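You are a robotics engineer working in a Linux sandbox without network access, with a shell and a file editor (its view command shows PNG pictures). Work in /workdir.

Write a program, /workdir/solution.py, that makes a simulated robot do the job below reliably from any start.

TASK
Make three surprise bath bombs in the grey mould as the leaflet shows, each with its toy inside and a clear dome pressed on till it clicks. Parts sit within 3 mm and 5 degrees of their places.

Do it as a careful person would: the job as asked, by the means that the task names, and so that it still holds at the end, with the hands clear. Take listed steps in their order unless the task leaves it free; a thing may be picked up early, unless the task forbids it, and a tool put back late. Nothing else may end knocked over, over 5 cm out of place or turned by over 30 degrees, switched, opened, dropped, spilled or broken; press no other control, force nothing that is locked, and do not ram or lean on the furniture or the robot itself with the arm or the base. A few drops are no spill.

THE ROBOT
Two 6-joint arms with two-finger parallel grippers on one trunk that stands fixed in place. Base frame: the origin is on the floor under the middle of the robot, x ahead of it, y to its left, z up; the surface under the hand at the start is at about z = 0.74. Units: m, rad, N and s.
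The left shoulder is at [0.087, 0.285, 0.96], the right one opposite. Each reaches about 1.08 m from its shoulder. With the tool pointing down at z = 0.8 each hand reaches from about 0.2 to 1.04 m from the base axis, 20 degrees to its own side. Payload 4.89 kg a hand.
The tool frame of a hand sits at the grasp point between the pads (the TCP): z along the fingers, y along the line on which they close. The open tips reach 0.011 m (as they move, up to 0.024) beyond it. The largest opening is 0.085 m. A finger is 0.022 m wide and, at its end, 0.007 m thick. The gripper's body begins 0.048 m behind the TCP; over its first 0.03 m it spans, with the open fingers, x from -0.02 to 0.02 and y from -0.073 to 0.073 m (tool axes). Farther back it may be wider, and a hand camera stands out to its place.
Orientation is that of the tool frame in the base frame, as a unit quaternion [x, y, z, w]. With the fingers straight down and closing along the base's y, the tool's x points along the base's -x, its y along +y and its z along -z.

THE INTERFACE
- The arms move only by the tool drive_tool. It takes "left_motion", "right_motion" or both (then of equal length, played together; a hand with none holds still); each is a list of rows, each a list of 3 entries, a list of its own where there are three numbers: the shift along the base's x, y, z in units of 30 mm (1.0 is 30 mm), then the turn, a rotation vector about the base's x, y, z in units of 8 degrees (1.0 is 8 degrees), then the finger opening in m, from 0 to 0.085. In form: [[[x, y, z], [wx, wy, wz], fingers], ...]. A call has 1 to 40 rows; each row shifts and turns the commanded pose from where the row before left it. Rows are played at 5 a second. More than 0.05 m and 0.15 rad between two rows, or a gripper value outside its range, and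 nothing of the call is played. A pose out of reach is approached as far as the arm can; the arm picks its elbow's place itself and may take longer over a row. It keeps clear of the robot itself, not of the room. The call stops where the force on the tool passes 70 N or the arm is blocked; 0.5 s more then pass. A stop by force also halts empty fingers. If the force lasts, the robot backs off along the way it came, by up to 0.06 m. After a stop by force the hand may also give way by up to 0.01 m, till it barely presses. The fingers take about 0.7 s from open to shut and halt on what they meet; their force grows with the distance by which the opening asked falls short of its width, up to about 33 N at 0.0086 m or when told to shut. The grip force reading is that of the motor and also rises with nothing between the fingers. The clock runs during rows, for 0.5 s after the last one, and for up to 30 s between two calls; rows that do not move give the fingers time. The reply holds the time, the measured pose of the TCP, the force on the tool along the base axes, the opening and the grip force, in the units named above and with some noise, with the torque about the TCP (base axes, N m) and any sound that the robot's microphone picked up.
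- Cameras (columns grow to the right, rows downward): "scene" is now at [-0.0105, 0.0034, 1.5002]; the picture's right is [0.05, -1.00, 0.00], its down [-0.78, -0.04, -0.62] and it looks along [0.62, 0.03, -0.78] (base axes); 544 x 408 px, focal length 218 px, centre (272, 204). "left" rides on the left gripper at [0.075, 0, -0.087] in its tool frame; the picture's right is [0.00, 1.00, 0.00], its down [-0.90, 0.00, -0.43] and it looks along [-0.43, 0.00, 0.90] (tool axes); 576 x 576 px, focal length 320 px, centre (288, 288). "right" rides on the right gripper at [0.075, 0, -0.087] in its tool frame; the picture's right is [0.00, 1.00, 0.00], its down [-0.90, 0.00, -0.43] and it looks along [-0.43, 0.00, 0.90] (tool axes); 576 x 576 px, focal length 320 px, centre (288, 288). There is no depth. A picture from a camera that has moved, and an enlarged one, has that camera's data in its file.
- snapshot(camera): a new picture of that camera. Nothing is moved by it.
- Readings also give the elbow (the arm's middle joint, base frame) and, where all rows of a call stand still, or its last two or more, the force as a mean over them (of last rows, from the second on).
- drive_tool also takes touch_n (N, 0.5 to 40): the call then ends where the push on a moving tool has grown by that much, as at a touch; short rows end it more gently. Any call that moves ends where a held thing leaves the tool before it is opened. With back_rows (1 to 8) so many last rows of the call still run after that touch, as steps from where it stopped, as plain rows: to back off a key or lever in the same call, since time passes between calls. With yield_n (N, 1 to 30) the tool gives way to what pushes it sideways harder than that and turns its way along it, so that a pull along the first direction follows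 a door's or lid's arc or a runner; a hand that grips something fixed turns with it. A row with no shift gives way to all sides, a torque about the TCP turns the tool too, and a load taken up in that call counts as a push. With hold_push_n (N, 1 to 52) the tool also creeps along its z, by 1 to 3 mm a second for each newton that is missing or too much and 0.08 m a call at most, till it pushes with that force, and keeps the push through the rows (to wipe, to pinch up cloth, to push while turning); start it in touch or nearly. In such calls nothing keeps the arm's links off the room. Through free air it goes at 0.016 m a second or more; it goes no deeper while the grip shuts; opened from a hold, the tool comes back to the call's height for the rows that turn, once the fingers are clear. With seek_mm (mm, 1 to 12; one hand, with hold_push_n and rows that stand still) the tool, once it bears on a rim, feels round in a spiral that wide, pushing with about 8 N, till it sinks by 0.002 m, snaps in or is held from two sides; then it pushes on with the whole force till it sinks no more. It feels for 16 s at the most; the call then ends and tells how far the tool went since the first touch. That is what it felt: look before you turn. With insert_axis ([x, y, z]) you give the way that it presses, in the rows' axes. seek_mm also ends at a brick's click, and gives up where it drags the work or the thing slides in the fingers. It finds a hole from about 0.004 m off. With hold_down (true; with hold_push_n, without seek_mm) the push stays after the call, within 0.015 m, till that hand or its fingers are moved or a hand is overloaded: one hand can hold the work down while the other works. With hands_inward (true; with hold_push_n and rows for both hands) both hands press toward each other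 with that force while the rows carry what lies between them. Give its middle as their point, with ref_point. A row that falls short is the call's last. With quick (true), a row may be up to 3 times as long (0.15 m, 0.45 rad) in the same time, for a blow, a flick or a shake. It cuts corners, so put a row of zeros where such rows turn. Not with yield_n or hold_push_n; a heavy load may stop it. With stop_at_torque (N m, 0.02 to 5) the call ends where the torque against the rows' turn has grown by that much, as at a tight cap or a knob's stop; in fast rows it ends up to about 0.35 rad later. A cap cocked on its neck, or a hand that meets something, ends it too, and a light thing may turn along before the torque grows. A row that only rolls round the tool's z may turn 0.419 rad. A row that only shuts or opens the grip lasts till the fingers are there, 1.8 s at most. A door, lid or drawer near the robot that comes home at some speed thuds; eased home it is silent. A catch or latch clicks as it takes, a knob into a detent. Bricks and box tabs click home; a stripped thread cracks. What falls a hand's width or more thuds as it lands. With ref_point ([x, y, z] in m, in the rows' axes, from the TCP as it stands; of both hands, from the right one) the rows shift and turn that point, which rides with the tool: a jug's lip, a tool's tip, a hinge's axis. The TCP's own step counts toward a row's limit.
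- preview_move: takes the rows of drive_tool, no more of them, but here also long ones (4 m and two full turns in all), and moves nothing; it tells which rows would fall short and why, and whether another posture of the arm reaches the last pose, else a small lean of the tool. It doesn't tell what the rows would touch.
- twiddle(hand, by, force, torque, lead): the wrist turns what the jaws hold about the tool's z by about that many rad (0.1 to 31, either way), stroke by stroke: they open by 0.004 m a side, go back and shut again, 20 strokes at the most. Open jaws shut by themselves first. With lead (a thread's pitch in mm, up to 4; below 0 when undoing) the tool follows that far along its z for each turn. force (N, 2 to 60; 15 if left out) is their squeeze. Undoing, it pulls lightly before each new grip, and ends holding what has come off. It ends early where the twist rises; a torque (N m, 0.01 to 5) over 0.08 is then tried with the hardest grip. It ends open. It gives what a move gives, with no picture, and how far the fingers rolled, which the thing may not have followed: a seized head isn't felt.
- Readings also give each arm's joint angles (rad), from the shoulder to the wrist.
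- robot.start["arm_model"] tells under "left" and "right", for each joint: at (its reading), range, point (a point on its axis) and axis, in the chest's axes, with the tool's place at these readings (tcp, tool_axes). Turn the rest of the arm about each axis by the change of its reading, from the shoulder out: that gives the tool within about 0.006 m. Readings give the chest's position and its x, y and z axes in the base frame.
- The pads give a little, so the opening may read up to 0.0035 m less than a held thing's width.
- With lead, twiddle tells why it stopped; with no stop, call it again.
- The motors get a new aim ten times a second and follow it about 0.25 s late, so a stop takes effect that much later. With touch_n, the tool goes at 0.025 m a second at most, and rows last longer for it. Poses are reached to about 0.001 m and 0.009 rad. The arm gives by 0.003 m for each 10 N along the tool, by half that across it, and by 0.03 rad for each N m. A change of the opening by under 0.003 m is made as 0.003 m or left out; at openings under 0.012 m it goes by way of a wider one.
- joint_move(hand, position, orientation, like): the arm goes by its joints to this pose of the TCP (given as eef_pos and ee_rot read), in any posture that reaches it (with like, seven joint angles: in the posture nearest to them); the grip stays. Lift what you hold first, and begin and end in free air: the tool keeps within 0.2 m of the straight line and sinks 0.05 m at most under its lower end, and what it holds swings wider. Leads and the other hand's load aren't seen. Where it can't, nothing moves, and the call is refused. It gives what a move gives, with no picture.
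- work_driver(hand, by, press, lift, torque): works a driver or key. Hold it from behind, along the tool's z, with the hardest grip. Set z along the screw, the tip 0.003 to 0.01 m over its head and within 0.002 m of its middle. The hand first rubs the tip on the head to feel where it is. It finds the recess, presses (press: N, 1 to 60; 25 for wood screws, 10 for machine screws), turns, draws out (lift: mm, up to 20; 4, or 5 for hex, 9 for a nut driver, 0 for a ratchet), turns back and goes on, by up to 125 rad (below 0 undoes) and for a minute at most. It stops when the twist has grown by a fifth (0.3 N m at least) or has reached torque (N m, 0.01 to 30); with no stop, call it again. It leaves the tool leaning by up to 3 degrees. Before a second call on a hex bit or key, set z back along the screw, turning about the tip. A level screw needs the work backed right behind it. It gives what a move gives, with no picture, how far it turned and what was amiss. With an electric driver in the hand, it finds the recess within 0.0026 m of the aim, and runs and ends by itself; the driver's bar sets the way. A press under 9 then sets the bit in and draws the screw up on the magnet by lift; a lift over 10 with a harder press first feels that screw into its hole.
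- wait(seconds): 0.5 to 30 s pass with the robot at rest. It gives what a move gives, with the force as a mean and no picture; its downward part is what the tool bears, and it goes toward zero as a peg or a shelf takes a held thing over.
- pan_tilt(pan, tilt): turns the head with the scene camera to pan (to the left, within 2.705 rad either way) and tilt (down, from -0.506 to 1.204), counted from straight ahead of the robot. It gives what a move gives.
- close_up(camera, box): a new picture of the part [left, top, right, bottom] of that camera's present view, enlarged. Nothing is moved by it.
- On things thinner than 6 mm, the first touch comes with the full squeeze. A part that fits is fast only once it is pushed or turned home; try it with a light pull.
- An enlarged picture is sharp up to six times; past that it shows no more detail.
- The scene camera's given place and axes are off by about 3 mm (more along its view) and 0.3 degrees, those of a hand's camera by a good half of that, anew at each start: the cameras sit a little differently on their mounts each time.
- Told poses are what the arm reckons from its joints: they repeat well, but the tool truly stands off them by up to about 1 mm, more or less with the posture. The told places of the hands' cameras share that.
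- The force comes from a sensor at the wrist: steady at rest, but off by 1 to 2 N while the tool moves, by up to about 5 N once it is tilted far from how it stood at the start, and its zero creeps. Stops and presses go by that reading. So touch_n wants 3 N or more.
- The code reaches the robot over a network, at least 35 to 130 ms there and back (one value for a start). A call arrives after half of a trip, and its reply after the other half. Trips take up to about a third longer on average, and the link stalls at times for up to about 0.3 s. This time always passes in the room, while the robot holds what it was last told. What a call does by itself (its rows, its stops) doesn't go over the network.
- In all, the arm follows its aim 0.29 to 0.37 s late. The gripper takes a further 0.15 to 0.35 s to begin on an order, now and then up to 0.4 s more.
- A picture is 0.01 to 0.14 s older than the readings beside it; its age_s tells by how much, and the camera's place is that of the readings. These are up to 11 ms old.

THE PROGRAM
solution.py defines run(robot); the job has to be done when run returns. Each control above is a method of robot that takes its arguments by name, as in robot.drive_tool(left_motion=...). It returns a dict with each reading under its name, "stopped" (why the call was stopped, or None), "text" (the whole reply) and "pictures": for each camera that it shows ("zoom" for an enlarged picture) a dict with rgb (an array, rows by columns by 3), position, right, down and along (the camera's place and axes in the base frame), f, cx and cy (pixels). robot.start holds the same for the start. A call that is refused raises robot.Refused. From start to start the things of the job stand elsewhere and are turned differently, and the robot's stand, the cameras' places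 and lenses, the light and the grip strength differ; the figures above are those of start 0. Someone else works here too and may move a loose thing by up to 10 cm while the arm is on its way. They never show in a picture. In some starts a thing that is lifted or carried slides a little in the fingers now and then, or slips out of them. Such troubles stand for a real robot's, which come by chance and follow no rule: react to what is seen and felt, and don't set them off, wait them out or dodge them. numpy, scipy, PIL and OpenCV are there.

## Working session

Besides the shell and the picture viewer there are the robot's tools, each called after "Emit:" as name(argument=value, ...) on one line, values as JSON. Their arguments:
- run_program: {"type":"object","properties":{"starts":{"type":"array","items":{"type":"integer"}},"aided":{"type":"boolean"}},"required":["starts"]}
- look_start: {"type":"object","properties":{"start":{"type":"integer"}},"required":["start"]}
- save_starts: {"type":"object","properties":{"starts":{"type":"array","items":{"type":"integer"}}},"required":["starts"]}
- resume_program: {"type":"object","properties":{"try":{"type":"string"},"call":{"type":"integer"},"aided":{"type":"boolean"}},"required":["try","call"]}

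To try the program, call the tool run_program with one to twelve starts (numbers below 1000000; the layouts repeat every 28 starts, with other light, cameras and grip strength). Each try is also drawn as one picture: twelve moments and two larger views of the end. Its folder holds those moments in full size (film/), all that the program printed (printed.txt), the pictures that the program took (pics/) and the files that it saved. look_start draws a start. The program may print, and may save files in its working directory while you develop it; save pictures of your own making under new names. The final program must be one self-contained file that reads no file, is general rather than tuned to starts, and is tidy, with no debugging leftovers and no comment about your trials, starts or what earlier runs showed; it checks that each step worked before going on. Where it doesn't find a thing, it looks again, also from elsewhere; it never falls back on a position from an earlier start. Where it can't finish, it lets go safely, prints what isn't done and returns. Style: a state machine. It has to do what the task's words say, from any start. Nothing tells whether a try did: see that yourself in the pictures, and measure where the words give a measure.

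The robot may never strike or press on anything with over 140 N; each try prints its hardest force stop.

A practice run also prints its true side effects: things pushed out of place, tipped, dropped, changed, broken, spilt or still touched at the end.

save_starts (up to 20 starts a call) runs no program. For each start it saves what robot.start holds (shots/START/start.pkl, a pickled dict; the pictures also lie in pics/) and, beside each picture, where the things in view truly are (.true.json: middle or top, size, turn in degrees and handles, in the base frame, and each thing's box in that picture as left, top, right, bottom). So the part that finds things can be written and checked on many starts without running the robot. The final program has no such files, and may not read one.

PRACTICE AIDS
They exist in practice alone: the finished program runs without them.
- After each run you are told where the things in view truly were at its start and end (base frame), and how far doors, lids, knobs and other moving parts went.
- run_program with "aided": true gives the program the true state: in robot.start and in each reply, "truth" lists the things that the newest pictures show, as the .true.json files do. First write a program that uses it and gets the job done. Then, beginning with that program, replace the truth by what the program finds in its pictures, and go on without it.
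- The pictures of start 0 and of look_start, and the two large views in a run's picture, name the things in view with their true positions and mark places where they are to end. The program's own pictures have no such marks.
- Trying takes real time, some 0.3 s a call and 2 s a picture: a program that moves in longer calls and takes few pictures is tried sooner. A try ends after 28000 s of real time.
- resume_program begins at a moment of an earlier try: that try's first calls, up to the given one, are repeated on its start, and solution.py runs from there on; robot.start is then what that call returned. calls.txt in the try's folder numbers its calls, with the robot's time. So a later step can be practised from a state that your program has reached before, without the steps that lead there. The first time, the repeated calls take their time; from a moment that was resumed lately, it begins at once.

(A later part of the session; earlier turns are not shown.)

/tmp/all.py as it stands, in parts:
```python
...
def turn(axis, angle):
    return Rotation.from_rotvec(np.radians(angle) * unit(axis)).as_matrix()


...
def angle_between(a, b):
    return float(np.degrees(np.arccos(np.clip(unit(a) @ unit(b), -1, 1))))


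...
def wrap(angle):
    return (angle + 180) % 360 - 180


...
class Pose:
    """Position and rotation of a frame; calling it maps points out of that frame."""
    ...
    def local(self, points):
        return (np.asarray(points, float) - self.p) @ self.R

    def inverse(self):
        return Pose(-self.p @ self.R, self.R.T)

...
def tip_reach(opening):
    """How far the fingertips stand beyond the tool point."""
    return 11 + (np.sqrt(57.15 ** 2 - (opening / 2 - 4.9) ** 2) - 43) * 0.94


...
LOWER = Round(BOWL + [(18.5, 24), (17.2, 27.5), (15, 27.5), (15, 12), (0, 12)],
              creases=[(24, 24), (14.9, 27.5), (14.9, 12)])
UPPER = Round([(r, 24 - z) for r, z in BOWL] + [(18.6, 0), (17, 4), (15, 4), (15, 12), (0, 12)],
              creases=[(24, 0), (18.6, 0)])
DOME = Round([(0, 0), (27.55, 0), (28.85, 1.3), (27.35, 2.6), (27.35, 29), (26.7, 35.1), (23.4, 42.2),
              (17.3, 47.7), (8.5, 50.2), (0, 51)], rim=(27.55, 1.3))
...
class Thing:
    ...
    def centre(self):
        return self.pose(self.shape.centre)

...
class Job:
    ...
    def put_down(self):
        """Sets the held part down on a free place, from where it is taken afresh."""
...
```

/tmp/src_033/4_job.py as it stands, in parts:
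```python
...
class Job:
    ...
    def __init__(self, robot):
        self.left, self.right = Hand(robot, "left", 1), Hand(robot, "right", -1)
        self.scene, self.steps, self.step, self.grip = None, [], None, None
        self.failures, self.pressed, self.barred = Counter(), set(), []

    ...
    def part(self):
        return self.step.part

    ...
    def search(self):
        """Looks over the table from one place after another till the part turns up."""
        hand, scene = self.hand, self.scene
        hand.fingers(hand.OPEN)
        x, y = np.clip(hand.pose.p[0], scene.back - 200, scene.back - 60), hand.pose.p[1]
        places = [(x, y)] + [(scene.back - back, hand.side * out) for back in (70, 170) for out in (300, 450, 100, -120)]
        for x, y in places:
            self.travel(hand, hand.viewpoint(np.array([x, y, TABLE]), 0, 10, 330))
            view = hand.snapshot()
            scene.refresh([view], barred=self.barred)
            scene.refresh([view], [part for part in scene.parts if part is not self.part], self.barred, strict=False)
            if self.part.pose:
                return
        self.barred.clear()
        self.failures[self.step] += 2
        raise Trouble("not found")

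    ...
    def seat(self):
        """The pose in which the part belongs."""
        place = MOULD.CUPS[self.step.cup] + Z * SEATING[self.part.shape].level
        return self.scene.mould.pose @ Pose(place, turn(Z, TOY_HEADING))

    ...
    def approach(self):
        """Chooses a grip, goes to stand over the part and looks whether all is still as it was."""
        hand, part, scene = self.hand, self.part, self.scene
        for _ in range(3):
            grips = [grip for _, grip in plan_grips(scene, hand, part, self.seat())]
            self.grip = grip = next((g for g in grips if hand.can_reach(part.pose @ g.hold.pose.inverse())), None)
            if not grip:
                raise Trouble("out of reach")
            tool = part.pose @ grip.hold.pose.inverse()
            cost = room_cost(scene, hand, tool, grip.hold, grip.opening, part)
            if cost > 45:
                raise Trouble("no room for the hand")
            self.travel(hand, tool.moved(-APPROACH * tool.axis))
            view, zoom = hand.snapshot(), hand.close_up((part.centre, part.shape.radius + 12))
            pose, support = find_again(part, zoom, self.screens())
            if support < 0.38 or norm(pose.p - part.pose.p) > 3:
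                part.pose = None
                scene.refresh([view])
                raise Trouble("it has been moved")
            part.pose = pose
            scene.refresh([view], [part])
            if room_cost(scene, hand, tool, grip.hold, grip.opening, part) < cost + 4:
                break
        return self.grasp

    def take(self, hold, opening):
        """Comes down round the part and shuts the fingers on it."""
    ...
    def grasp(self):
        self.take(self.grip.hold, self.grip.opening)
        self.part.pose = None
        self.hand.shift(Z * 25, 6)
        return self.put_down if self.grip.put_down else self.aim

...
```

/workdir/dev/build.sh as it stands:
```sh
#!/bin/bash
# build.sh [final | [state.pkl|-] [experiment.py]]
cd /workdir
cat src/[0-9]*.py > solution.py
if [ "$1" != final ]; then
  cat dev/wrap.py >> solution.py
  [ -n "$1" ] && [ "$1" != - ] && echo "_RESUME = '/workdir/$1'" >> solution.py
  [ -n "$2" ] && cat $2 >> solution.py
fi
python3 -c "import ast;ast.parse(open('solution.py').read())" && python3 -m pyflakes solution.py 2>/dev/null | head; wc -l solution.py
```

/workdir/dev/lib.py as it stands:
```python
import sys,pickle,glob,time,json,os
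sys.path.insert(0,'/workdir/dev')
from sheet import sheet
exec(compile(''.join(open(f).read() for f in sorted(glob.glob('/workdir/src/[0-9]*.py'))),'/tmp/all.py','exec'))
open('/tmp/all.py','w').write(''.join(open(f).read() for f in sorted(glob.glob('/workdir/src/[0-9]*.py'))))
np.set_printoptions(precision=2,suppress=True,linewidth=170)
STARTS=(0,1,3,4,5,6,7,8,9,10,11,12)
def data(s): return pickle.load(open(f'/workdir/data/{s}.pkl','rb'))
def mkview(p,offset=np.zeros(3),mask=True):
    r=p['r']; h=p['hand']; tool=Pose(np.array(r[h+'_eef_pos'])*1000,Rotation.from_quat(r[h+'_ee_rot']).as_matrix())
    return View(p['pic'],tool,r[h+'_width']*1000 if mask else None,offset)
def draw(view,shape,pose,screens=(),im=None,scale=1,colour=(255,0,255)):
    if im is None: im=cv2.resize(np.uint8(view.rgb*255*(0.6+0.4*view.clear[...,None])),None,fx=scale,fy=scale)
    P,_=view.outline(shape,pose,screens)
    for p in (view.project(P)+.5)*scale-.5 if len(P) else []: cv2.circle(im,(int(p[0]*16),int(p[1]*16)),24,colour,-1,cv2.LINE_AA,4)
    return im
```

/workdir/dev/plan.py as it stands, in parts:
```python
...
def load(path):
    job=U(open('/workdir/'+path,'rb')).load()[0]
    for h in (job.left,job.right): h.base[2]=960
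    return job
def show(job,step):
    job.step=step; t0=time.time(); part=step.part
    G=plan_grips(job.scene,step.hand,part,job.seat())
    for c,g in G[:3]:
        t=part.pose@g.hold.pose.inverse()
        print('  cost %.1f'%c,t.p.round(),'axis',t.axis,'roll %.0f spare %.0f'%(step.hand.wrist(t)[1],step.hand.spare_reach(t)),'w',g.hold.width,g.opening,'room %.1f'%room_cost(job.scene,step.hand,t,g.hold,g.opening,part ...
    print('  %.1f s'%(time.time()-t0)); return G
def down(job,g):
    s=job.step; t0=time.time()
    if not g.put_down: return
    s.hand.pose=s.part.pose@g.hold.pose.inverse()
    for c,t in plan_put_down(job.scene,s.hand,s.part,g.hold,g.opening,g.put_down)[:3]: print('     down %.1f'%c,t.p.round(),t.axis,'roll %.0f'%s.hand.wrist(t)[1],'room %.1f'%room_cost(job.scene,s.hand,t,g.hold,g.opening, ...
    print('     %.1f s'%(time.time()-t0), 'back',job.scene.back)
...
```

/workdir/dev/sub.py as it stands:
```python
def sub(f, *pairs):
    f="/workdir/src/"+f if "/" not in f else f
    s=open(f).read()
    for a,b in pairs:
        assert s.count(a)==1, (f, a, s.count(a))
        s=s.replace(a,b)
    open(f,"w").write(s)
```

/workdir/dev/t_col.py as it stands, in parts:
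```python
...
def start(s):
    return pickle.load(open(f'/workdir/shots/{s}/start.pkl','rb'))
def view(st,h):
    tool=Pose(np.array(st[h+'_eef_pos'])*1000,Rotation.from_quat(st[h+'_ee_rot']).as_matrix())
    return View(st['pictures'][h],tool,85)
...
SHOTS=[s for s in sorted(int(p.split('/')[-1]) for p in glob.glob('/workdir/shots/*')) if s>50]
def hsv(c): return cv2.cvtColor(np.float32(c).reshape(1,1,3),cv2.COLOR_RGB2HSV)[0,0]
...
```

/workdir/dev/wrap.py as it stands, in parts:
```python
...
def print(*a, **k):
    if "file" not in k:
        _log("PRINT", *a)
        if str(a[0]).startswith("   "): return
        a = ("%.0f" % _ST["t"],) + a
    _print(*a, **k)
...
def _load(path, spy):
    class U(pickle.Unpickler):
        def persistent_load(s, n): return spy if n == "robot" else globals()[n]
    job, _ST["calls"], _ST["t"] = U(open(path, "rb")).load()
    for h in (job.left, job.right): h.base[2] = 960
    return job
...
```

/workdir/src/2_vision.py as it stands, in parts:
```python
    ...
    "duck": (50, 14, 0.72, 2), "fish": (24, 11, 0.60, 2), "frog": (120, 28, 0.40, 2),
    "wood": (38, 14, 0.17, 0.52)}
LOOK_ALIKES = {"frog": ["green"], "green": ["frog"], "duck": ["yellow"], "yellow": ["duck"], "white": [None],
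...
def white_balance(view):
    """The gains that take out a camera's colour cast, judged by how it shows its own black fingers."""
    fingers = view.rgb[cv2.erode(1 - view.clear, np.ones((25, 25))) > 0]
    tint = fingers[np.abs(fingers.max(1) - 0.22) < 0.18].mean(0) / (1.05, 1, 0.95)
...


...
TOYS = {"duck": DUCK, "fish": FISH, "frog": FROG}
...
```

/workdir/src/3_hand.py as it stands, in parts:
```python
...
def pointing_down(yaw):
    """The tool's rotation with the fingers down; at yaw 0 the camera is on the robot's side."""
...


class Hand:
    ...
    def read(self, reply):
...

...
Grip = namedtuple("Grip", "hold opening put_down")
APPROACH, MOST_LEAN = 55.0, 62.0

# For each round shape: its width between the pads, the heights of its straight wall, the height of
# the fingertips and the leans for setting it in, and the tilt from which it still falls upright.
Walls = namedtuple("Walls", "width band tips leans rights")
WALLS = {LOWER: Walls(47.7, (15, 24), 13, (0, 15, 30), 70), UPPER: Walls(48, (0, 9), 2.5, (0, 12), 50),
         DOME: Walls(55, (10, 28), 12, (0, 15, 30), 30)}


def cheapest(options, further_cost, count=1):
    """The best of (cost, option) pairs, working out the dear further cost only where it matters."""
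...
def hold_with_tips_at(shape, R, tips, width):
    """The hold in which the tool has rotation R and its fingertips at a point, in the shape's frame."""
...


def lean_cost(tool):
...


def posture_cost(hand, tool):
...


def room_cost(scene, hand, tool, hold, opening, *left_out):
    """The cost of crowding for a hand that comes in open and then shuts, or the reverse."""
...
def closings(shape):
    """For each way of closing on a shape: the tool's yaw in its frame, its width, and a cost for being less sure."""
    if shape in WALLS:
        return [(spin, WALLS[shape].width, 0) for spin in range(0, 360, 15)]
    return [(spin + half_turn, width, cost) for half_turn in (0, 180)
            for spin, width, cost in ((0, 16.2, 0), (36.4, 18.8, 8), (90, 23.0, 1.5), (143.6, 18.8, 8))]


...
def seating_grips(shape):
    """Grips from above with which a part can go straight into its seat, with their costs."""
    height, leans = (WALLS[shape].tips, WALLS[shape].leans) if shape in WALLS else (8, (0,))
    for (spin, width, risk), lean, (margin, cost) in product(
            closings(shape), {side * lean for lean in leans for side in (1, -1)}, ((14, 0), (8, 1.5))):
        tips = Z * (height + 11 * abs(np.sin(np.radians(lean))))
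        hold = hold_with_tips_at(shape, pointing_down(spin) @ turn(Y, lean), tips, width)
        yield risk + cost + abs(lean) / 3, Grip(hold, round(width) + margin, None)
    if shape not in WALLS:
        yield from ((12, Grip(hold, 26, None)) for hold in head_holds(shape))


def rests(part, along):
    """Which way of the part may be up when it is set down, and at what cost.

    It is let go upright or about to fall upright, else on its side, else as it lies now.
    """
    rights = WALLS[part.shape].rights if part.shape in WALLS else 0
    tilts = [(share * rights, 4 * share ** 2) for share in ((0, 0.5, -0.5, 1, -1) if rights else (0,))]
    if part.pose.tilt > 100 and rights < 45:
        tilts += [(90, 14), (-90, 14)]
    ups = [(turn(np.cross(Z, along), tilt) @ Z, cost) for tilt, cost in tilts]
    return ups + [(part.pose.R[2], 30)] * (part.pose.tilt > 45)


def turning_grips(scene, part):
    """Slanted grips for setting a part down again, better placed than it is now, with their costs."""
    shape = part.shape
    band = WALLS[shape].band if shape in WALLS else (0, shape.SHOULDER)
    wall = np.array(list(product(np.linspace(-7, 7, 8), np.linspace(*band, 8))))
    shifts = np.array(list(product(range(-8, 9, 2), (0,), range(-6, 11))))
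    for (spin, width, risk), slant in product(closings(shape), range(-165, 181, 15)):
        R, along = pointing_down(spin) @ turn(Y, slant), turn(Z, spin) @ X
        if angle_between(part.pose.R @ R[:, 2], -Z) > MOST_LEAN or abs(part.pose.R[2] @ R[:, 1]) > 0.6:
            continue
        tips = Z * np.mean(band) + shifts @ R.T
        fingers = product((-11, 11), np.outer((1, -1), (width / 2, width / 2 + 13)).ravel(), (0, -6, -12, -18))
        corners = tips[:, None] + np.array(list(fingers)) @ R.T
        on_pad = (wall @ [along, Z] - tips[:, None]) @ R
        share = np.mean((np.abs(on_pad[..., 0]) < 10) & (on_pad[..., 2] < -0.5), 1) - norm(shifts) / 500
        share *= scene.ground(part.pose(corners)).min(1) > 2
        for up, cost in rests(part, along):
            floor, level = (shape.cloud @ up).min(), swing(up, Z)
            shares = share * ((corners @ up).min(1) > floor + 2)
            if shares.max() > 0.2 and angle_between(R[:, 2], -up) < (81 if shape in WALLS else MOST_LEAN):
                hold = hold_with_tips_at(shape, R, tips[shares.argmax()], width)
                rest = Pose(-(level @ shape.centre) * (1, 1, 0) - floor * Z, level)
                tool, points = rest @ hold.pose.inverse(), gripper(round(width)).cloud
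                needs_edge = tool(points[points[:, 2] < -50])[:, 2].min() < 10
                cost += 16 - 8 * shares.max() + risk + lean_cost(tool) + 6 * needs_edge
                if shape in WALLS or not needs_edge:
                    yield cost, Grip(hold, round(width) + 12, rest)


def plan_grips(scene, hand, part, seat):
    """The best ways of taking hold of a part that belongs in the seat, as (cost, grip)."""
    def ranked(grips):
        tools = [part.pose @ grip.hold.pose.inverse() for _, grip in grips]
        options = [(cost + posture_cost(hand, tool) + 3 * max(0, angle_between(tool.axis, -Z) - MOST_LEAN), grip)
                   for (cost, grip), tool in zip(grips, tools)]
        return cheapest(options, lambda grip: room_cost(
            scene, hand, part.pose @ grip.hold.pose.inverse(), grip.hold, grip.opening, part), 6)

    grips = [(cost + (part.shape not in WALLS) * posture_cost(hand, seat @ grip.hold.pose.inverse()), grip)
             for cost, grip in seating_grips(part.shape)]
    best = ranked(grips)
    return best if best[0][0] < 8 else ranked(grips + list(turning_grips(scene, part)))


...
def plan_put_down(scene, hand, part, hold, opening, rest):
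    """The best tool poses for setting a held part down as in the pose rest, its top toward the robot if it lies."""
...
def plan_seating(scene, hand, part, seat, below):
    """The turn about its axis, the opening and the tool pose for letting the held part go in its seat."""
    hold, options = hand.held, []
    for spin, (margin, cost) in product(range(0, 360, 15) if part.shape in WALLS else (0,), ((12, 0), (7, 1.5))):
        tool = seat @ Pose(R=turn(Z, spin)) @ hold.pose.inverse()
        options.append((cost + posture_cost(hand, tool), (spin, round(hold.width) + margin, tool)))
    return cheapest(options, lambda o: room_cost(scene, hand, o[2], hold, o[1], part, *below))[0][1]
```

```bash
cd /workdir/dev; cat > /tmp/t.py <<'E'
import sys; sys.path.insert(0,'/workdir/dev')
from t_col import *
st=start(88); g=white_balance(view(st,'left')); print(g, white_balance(view(st,'right')))
im=cv2.imread('/workdir/runs/033_start88/pics/002_left.png')[...,::-1]
b=np.uint8(np.clip(im*g,0,255)); print(hsv(im[200:215,290:320].mean((0,1))/255),hsv(b[200:215,290:320].mean((0,1))/255))
print(hsv(im[280:290,230:260].mean((0,1))/255),hsv(b[280:290,230:260].mean((0,1))/255))
s=start(119)
cv2.imwrite('/tmp/a.png',np.hstack([b,s['pictures']['right']['rgb'],s['pictures']['left']['rgb']])[...,::-1])
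V=[(np.median(start(s)['pictures'][h]['rgb'].max(-1)),(start(s)['pictures'][h]['rgb'].max(-1)>250).mean().round(3),s,h) for s in SHOTS for h in('left','right')]
print(sorted(V,key=lambda v:-v[1])[:10])
E
python3 /tmp/t.py
```

```text
[1.14 1.   0.96] [1.03 1.   0.99]
[59.49  0.21  0.8 ] [38.66  0.33  0.91]
[60.73  0.34  0.73] [44.55  0.44  0.83]
[(np.float64(164.0), np.float64(0.275), 119, 'right'), (np.float64(108.0), np.float64(0.108), 144, 'left'), (np.float64(81.0), np.float64(0.082), 202, 'left'), (np.float64(111.0), np.float64(0.076), 112, 'right'), (np.float64(128.0), np.float64(0.051), 113, 'right'), (np.float64(74.0), np.float64(0.05), 60, 'right'), (np.float64(130.0), np.float64(0.048), 122, 'right'), (np.float64(131.0), np.float64(0.042), 179, 'right'), (np.float64(81.0), np.float64(0.041), 117, 'left'), (np.float64(106.0), np.float64(0.038), 153, 'right')]
```

View /tmp/a.png

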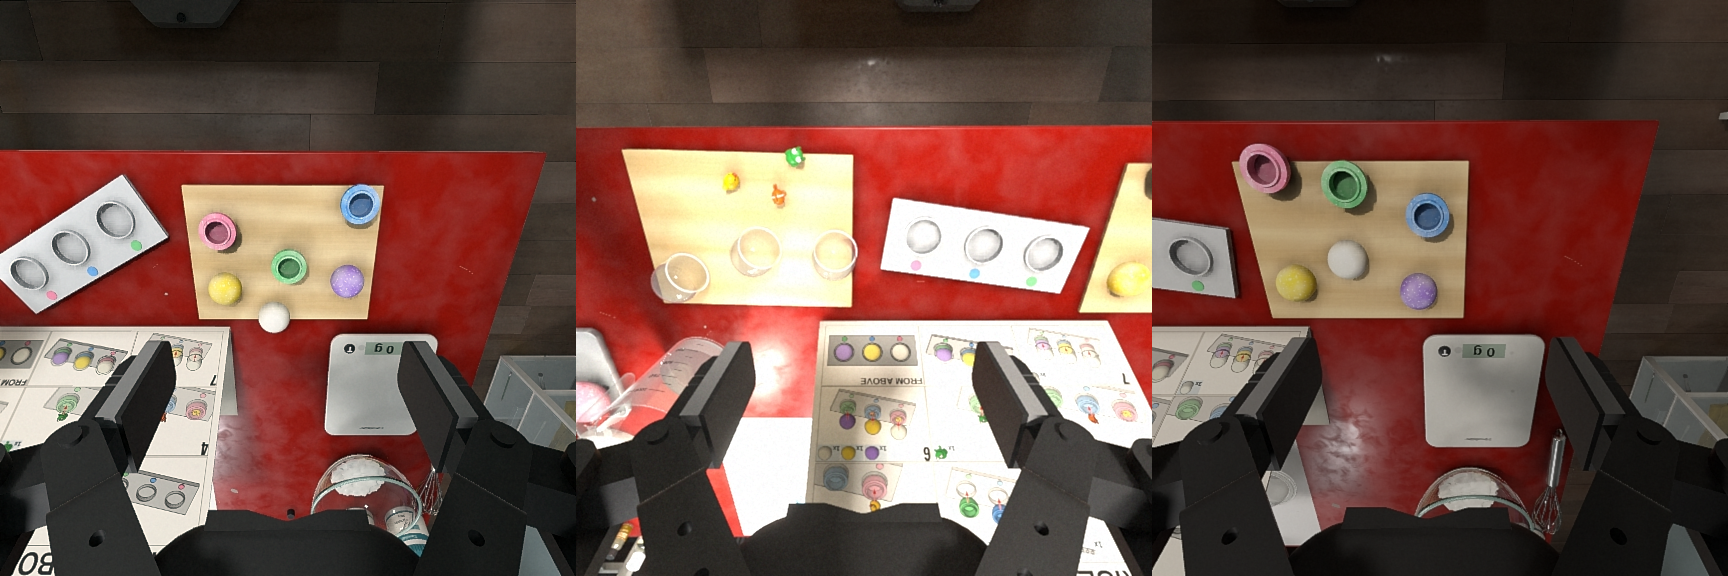

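```bash
cd /workdir; python3 - <<'E'
import sys; sys.path.insert(0,'dev')
from sub import sub
sub('2_vision.py',('"wood": (38, 14, 0.17, 0.52)','"wood": (44, 22, 0.14, 0.52)'))
sub('3_hand.py',
('''# For each round shape: its width between the pads, the heights of its straight wall, the height of
# the fingertips and the leans for setting it in, and the tilt from which it still falls upright.
Walls = namedtuple("Walls", "width band tips leans rights")
WALLS = {LOWER: Walls(47.7, (15, 24), 13, (0, 15, 30), 70), UPPER: Walls(48, (0, 9), 2.5, (0, 12), 50),
         DOME: Walls(55, (10, 28), 12, (0, 15, 30), 30)}
''','''# For each shape: the heights and half the breadth of the wall that the pads take, the heights of the
# fingertips and the leans for setting it in, and the tilt from which it still falls upright.
Walls = namedtuple("Walls", "band breadth tips leans rights")
WALLS = {LOWER: Walls((15, 24), 7, (13,), (0, 15, 30), 70), UPPER: Walls((0, 9), 7, (2.5,), (0, 12), 50),
         DOME: Walls((10, 28), 7, (12,), (0, 15, 30), 30),
         **{shape: Walls((0, 13), 3, (8, 9.5), (0,), 28) for shape in TOYS.values()}}
WIDTHS = {LOWER: 47.7, UPPER: 48, DOME: 55}
'''),
('''    if shape in WALLS:
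        return [(spin, WALLS[shape].width, 0) for spin in range(0, 360, 15)]''','''    if shape in WIDTHS:
        return [(spin, WIDTHS[shape], 0) for spin in range(0, 360, 15)]'''),
('''    height, leans = (WALLS[shape].tips, WALLS[shape].leans) if shape in WALLS else (8, (0,))
    for (spin, width, risk), lean, (margin, cost) in product(
            closings(shape), {side * lean for lean in leans for side in (1, -1)}, ((14, 0), (8, 1.5))):
        tips = Z * (height + 11 * abs(np.sin(np.radians(lean))))
        hold = hold_with_tips_at(shape, pointing_down(spin) @ turn(Y, lean), tips, width)
        yield risk + cost + abs(lean) / 3, Grip(hold, round(width) + margin, None)
    if shape not in WALLS:
''','''    walls = WALLS[shape]
    leans = {side * lean for lean in walls.leans for side in (1, -1)}
    for (spin, width, risk), height, lean, (margin, cost) in product(
            closings(shape), walls.tips, leans, ((14, 0), (8, 1.5))):
        tips = Z * (height + 11 * abs(np.sin(np.radians(lean))))
        hold = hold_with_tips_at(shape, pointing_down(spin) @ turn(Y, lean), tips, width)
        yield risk + cost + abs(lean) / 3 + height - walls.tips[0], Grip(hold, round(width) + margin, None)
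    if shape not in WIDTHS:
'''),
('''    rights = WALLS[part.shape].rights if part.shape in WALLS else 0
    tilts = [(share * rights, 4 * share ** 2) for share in ((0, 0.5, -0.5, 1, -1) if rights else (0,))]
''','''    rights = WALLS[part.shape].rights
    tilts = [(share * rights, 4 * share ** 2) for share in (0, 0.5, -0.5, 1, -1)]
'''),
('''    shape = part.shape
    band = WALLS[shape].band if shape in WALLS else (0, shape.SHOULDER)
    wall = np.array(list(product(np.linspace(-7, 7, 8), np.linspace(*band, 8))))
''','''    shape, walls, is_toy = part.shape, WALLS[part.shape], part.colour in TOYS
    wall = np.array(list(product(np.linspace(-walls.breadth, walls.breadth, 8), np.linspace(*walls.band, 8))))
'''),
('Z * np.mean(band) + shifts','Z * np.mean(walls.band) + shifts'),
('''(corners @ up).min(1) > floor + 2)
            if shares.max() > 0.2 and angle_between(R[:, 2], -up) < (81 if shape in WALLS else MOST_LEAN):''',
'''(corners @ up).min(1) > floor + (0 if is_toy else 2))
            if shares.max() > 0.2 and angle_between(R[:, 2], -up) < (MOST_LEAN + 1 if is_toy else 81):'''),
('''                cost += 16 - 8 * shares.max() + risk + lean_cost(tool) + 6 * needs_edge
                if shape in WALLS or not needs_edge:
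                    yield cost, Grip(hold, round(width) + 12, rest)
''','''                cost += 8 + (24 if is_toy else 8) * (1 - shares.max()) + risk + lean_cost(tool) + 6 * needs_edge
                if not (is_toy and needs_edge):
                    yield cost, Grip(hold, round(width) + 12, rest)


def plucking_grips(part):
    """Grips from above on a part however it lies, only to set it down where there is more room."""
    points = part.pose(part.shape.cloud)
    rest = Pose(part.pose.p - (*part.centre[:2], points[:, 2].min()), part.pose.R)
    for yaw, height in product(range(0, 360, 15), (-5, -2, 1)):
        R = pointing_down(yaw)
        span = (points - part.centre) @ R[:, 1]
        tips = part.centre + R[:, 1] * (span.max() + span.min()) / 2 + Z * height
        width = np.ptp(span)
        hold = hold_with_tips_at(part.shape, part.pose.R.T @ R, part.pose.local(tips), width)
        yield 42 + height + 10 * width / part.shape.radius - 12, Grip(hold, round(width) + 9, rest)
'''),
('''def plan_grips(scene, hand, part, seat):
    """The best ways of taking hold of a part that belongs in the seat, as (cost, grip)."""
    def ranked(grips):
        tools = [part.pose @ grip.hold.pose.inverse() for _, grip in grips]
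        options = [(cost + posture_cost(hand, tool) + 3 * max(0, angle_between(tool.axis, -Z) - MOST_LEAN), grip)
                   for (cost, grip), tool in zip(grips, tools)]
        return cheapest(options, lambda grip: room_cost(
            scene, hand, part.pose @ grip.hold.pose.inverse(), grip.hold, grip.opening, part), 6)

    grips = [(cost + (part.shape not in WALLS) * posture_cost(hand, seat @ grip.hold.pose.inverse()), grip)
             for cost, grip in seating_grips(part.shape)]
    best = ranked(grips)
    return best if best[0][0] < 8 else ranked(grips + list(turning_grips(scene, part)))
''','''def plan_grips(scene, hand, part, seat, missed):
    """The best ways of taking hold of a part, as (cost, grip); holds like those that missed cost more."""
    def ranked(grips):
        options = []
        for cost, grip in grips:
            tool = part.pose @ grip.hold.pose.inverse()
            cost += posture_cost(hand, tool) + 3 * max(0, angle_between(tool.axis, -Z) - MOST_LEAN)
            options.append((cost + 5 * sum(np.trace(hold.pose.R.T @ grip.hold.pose.R) > 2.9 for hold in missed), grip))
        return cheapest(options, lambda grip: room_cost(
            scene, hand, part.pose @ grip.hold.pose.inverse(), grip.hold, grip.opening, part), 6)

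    grips = [(cost + (part.colour in TOYS) * posture_cost(hand, seat @ grip.hold.pose.inverse()), grip)
             for cost, grip in seating_grips(part.shape)]
    best = ranked(grips)
    return best if best[0][0] < 8 else ranked([*grips, *turning_grips(scene, part), *plucking_grips(part)])
'''),
('if part.shape in WALLS else (0,), ((12','if part.shape in WIDTHS else (0,), ((12'),
)
sub('4_job.py',
('self.failures, self.pressed, self.barred = Counter(), set(), []','self.failures, self.pressed, self.barred, self.missed = Counter(), set(), [], []'),
('''                    self.barred.clear()
                self.step = step''','''                    self.barred, self.missed = [], []
                self.step = step'''),
('plan_grips(scene, hand, part, self.seat())','plan_grips(scene, hand, part, self.seat(), self.missed)'),
('''        self.take(self.grip.hold, self.grip.opening)
        self.part.pose = None
''','''        self.missed.append(self.grip.hold)
        self.take(self.grip.hold, self.grip.opening)
        self.missed.pop()
        self.part.pose = None
'''),
)
s=open('dev/plan.py').read().replace('job.seat())\n','job.seat(),[])\n').replace("h.base[2]=960","h.base[2]=960; h.gains=getattr(h,'gains',1)\n    job.missed=[]"); open('dev/plan.py','w').write(s)
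s=open('dev/wrap.py').read().replace("h.base[2] = 960","h.gains = getattr(h, 'gains', 1)\n    job.missed = []"); open('dev/wrap.py','w').write(s)
E
grep -n "in WALLS" src/*.py; cd dev; python3 -c "
from plan import *
def go(p,k,pose=None):
    job=load(p); s=job.steps[k]
    if pose: s.part.pose=pose
    print(p,s.part.name,s.part.pose.p,'tilt',s.part.pose.tilt); G=show(job,s); down(job,G[0][1])
go('runs/033_start68/state_184.pkl',4)
go('runs/033_start67/state_129.pkl',4)
for yaw in (0,90,180,270): go('runs/033_start68/state_184.pkl',4,Pose((650,-450,756.2),turn(Z,yaw)@turn(X,92)))
go('runs/033_start68/state_184.pkl',4,Pose((650,-450,768.5),turn(Z,20)@turn(X,180)))
go('runs/033_start68/state_184.pkl',4,Pose((650,-450,763.3),turn(Z,20)@turn(X,123)))
go('runs/033_start68/state_184.pkl',4,Pose((650,-450,759),turn(Z,20)@turn(Y,92)))
"
```

```text
runs/033_start68/state_184.pkl fish [ 573.61 -519.5   751.42] tilt 105.79863043488604
  cost 48.2 [ 564. -518.  774.] axis [ 0. -0. -1.] roll 11 spare 420 w 24.79130943849293 34 room 0.0 down tilt 106
  cost 48.4 [ 564. -518.  774.] axis [ 0. -0. -1.] roll -64 spare 420 w 24.52299142919324 34 room 0.0 down tilt 106
  cost 48.8 [ 564. -518.  774.] axis [ 0. -0. -1.] roll -79 spare 420 w 24.888789709880573 34 room 0.0 down tilt 106
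  0.9 s
     down -4.2 [ 727. -450.  783.] [ 0. -0. -1.] roll -1 room 0.0
     down -4.1 [ 727. -420.  783.] [ 0. -0. -1.] roll -3 room 0.0
     down -3.9 [ 727. -480.  783.] [ 0. -0. -1.] roll 2 room 0.0
     1.0 s back 787.0
runs/033_start67/state_129.pkl fish [ 780.82 -261.02  740.  ] tilt 0.00011459347208369784
  cost 4.9 [ 781. -261.  774.] axis [ 0.  0. -1.] roll -71 spare 192 w 16.2 30 room 1.6 
  cost 5.4 [ 781. -261.  774.] axis [ 0.  0. -1.] roll -71 spare 192 w 16.2 24 room 0.7 
  cost 10.1 [ 781. -261.  774.] axis [ 0.  0. -1.] roll 73 spare 192 w 18.8 33 room 0.0 
  0.2 s
runs/033_start68/state_184.pkl fish [ 650.  -450.   756.2] tilt 91.99999999990399
  cost 106.7 [ 650. -459.  777.] axis [-0.    0.03 -1.  ] roll 108 spare 340 w 23.0 35 room 82.9 down tilt 28
  cost 108.0 [ 651. -460.  781.] axis [ 0.  0. -1.] roll -58 spare 339 w 25.900781898950978 35 room 58.7 down tilt 92
  cost 108.6 [ 651. -460.  781.] axis [ 0.  0. -1.] roll 122 spare 339 w 25.90078189897548 35 room 58.7 down tilt 92
  1.2 s
     down 7.5 [ 727. -431.  770.] [-0.   -0.88 -0.47] roll 78 room 0.0
     down 8.0 [ 624. -350.  770.] [-0.76 -0.44 -0.47] roll 13 room 0.0
     down 8.1 [ 727. -461.  770.] [-0.   -0.88 -0.47] roll 83 room 0.2
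     1.7 s back 787.0
runs/033_start68/state_184.pkl fish [ 650.  -450.   756.2] tilt 91.99999999990399
  cost 112.6 [ 659. -450.  781.] axis [-0. -0. -1.] roll -44 spare 331 w 27.544708298687418 37 room 62.2 down tilt 92
  cost 113.4 [ 659. -450.  781.] axis [-0. -0. -1.] roll 136 spare 331 w 27.544708298704204 37 room 62.2 down tilt 92
  cost 114.5 [ 659. -451.  778.] axis [-0.  0. -1.] roll -14 spare 332 w 27.03646831463278 36 room 67.7 down tilt 92
  0.8 s
     down -4.2 [ 728. -420.  781.] [ 0.  0. -1.] roll 132 room 0.0
     down -3.8 [ 708. -450.  781.] [ 0.  0. -1.] roll 135 room 0.0
     down -3.8 [ 708. -420.  781.] [ 0.  0. -1.] roll 132 room 0.0
     0.9 s back 787.0
runs/033_start68/state_184.pkl fish [ 650.  -450.   756.2] tilt 91.99999999990399
  cost 110.1 [ 650. -440.  775.] axis [-0. -0. -1.] roll 0 spare 342 w 25.2231338688319 34 room 67.7 down tilt 92
  cost 113.1 [ 650. -440.  778.] axis [-0. -0. -1.] roll 0 spare 341 w 25.2231338688319 34 room 67.7 down tilt 92
  cost 116.1 [ 650. -440.  781.] axis [-0. -0. -1.] roll 0 spare 341 w 25.2231338688319 34 room 67.7 down tilt 92
  1.0 s
     down -4.1 [ 707. -420.  775.] [ 0.  0. -1.] roll 87 room 0.0
     down -4.1 [ 707. -450.  775.] [ 0.  0. -1.] roll 90 room 0.0
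     down -4.0 [ 727. -420.  775.] [ 0. -0. -1.] roll 57 room 0.0
     0.7 s back 787.0
runs/033_start68/state_184.pkl fish [ 650.  -450.   756.2] tilt 91.99999999990399
  cost 121.8 [ 641. -450.  775.] axis [ 0. -0. -1.] roll -44 spare 351 w 27.54470829870405 37 room 77.5 down tilt 92
  cost 122.6 [ 641. -450.  775.] axis [ 0. -0. -1.] roll 136 spare 351 w 27.54470829872084 37 room 77.5 down tilt 92
  cost 123.9 [ 641. -449.  780.] axis [ 0. -0. -1.] roll -29 spare 350 w 27.989156377844644 37 room 73.4 down tilt 92
  1.1 s
     down -4.8 [ 728. -420.  775.] [ 0. -0. -1.] roll -48 room 0.0
     down -4.4 [ 708. -450.  775.] [ 0. -0. -1.] roll -45 room 0.0
     down -4.4 [ 708. -420.  775.] [ 0. -0. -1.] roll -48 room 0.0
     0.8 s back 787.0
runs/033_start68/state_184.pkl fish [ 650.  -450.   768.5] tilt 179.9998854065279
  cost 124.1 [ 650. -450.  780.] axis [ 0. -0. -1.] roll -29 spare 341 w 23.803406934063798 33 room 79.4 down tilt 180
  cost 124.1 [ 650. -450.  780.] axis [ 0. -0. -1.] roll -44 spare 341 w 23.866115562942753 33 room 79.3 down tilt 180
  cost 124.9 [ 650. -450.  780.] axis [ 0. -0. -1.] roll 136 spare 341 w 23.86611556295186 33 room 79.3 down tilt 180
  1.5 s
     down 0.7 [ 727. -450.  781.] [ 0.  0. -1.] roll -1 room 0.0
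     down 0.8 [ 727. -420.  781.] [ 0.  0. -1.] roll -3 room 0.0
     down 0.9 [ 727. -450.  781.] [ 0.  0. -1.] roll 29 room 0.0
     0.7 s back 787.0
runs/033_start68/state_184.pkl fish [ 650.  -450.   763.3] tilt 122.99999999980258
  cost 97.5 [ 654. -460.  778.] axis [-0.02  0.05 -1.  ] roll -52 spare 331 w 23.0 35 room 69.5 down tilt 90
  cost 98.1 [ 654. -460.  778.] axis [-0.02  0.05 -1.  ] roll 128 spare 331 w 23.0 35 room 69.5 down tilt 90
  cost 103.9 [ 653. -458.  780.] axis [-0. -0. -1.] roll -58 spare 338 w 24.268086381333955 33 room 58.7 down tilt 123
  0.7 s
     down -0.1 [ 695. -415.  776.] [-0.43 -0.25 -0.87] roll -148 room 0.0
     down 0.6 [ 635. -155.  768.] [-0.43  0.25 -0.87] roll 148 room 0.5
     down 0.6 [ 615. -155.  768.] [-0.43  0.25 -0.87] roll 148 room 0.5
     0.8 s back 787.0
runs/033_start68/state_184.pkl fish [ 650. -450.  759.] tilt 91.99999999990399
  cost 89.8 [ 665. -445.  776.] axis [-0.27 -0.1  -0.96] roll -150 spare 254 w 16.2 28 room 70.6 down tilt 14
  cost 98.9 [ 659. -448.  778.] axis [-0. -0. -1.] roll 1 spare 332 w 23.33197003546152 32 room 57.8 down tilt 92
  cost 99.9 [ 663. -445.  777.] axis [-0.27 -0.1  -0.96] roll 31 spare 256 w 16.2 28 room 83.0 down tilt 28
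  1.3 s
     down 7.2 [ 727. -404.  771.] [ 0.   -0.87 -0.48] roll 74 room 0.0
     down 7.2 [ 727. -434.  771.] [ 0.   -0.87 -0.48] roll 79 room 0.0
     down 7.6 [ 707. -404.  771.] [ 0.   -0.87 -0.48] roll 74 room 0.0
     2.0 s back 787.0
```

```bash
cd /workdir; sed -i 's|yield 42 + height + 10 \* width / part.shape.radius - 12,|yield 30 + height + 10 * width / part.shape.radius,|' src/3_hand.py; cd dev; python3 -c "
from plan import *
import plan
def go(p,k,pose=None):
    job=load(p); s=job.steps[k]
    if pose: s.part.pose=pose
    job.step=s; G=plan_grips(job.scene,s.hand,s.part,job.seat(),[])
    print(s.part.name,'tilt %.0f'%s.part.pose.tilt, s.part.pose.axis)
    for c,g in G[:2]:
        t=s.part.pose@g.hold.pose.inverse(); h=g.hold.pose.inverse()
        print('   cost %.1f lean %.0f w %.1f tips'%(c,angle_between(t.axis,-Z),g.hold.width),h(Z*tip_reach(g.hold.width)),'down tilt %.0f lean %.0f'%(g.put_down.tilt,angle_between((g.put_down@h).axis,-Z)), 'cost %.1f'%plan_put_down(job.scene,s.hand,s.part,g.hold,g.opening,g.put_down)[0][0])
P='runs/033_start68/state_184.pkl'
for yaw in (0,90,180,270): go(P,4,Pose((720,-450,756.2),turn(Z,yaw)@turn(X,92)))
go(P,4,Pose((720,-450,768.5),turn(Z,20)@turn(X,180)))
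go(P,4,Pose((720,-450,763.3),turn(Z,20)@turn(X,123)))
go(P,4,Pose((720,-450,759),turn(Z,20)@turn(Y,92)))
"
```

```text
fish tilt 92 [ 0.   -1.   -0.03]
   cost 23.7 lean 2 w 23.0 tips [-0.  -3.   8.5] down tilt 28 lean 62 cost 8.9
   cost 24.9 lean 17 w 23.0 tips [-0.   -1.93  5.98] down tilt 28 lean 47 cost 6.2
fish tilt 92 [ 1.   -0.   -0.03]
   cost 39.8 lean 2 w 23.0 tips [-0.  -4.   6.5] down tilt 92 lean 2 cost -1.8
   cost 41.0 lean 0 w 23.0 tips [ 0.   -5.   10.17] down tilt 92 lean 0 cost -1.8
fish tilt 92 [ 0.    1.   -0.03]
   cost 23.5 lean 2 w 23.0 tips [-0.  -3.   8.5] down tilt 28 lean 62 cost 8.9
   cost 24.7 lean 17 w 23.0 tips [-0.   -1.93  5.98] down tilt 28 lean 47 cost 6.2
fish tilt 92 [-1.    0.   -0.03]
   cost 23.0 lean 2 w 23.0 tips [-0.  -3.   8.5] down tilt 28 lean 62 cost 8.9
   cost 24.1 lean 17 w 23.0 tips [-0.   -1.93  5.98] down tilt 28 lean 47 cost 6.2
fish tilt 180 [ 0. -0. -1.]
   cost 31.7 lean 30 w 16.2 tips [ 1.27 -0.   12.7 ] down tilt 90 lean 60 cost 3.4
   cost 37.5 lean 0 w 17.8 tips [ 0. -0. 15.] down tilt 180 lean 0 cost 2.1
fish tilt 123 [ 0.29 -0.79 -0.54]
   cost 30.8 lean 12 w 23.0 tips [-0.   -0.71 12.86] down tilt 90 lean 45 cost 4.0
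   cost 31.3 lean 12 w 23.0 tips [-0.   -0.71 12.86] down tilt 90 lean 45 cost -0.1
fish tilt 92 [ 0.94  0.34 -0.03]
   cost 37.8 lean 0 w 18.2 tips [ 5.   -0.26 10.15] down tilt 92 lean 0 cost -0.9
   cost 38.5 lean 2 w 16.2 tips [4.  0.  6.5] down tilt 92 lean 2 cost -1.8
```

```bash
cd /workdir; sed -i 's|yield 30 + height + 10 \* width|yield 35 + height + 10 * width|' src/3_hand.py; dev/build.sh
```

```text
1747 solution.py
```

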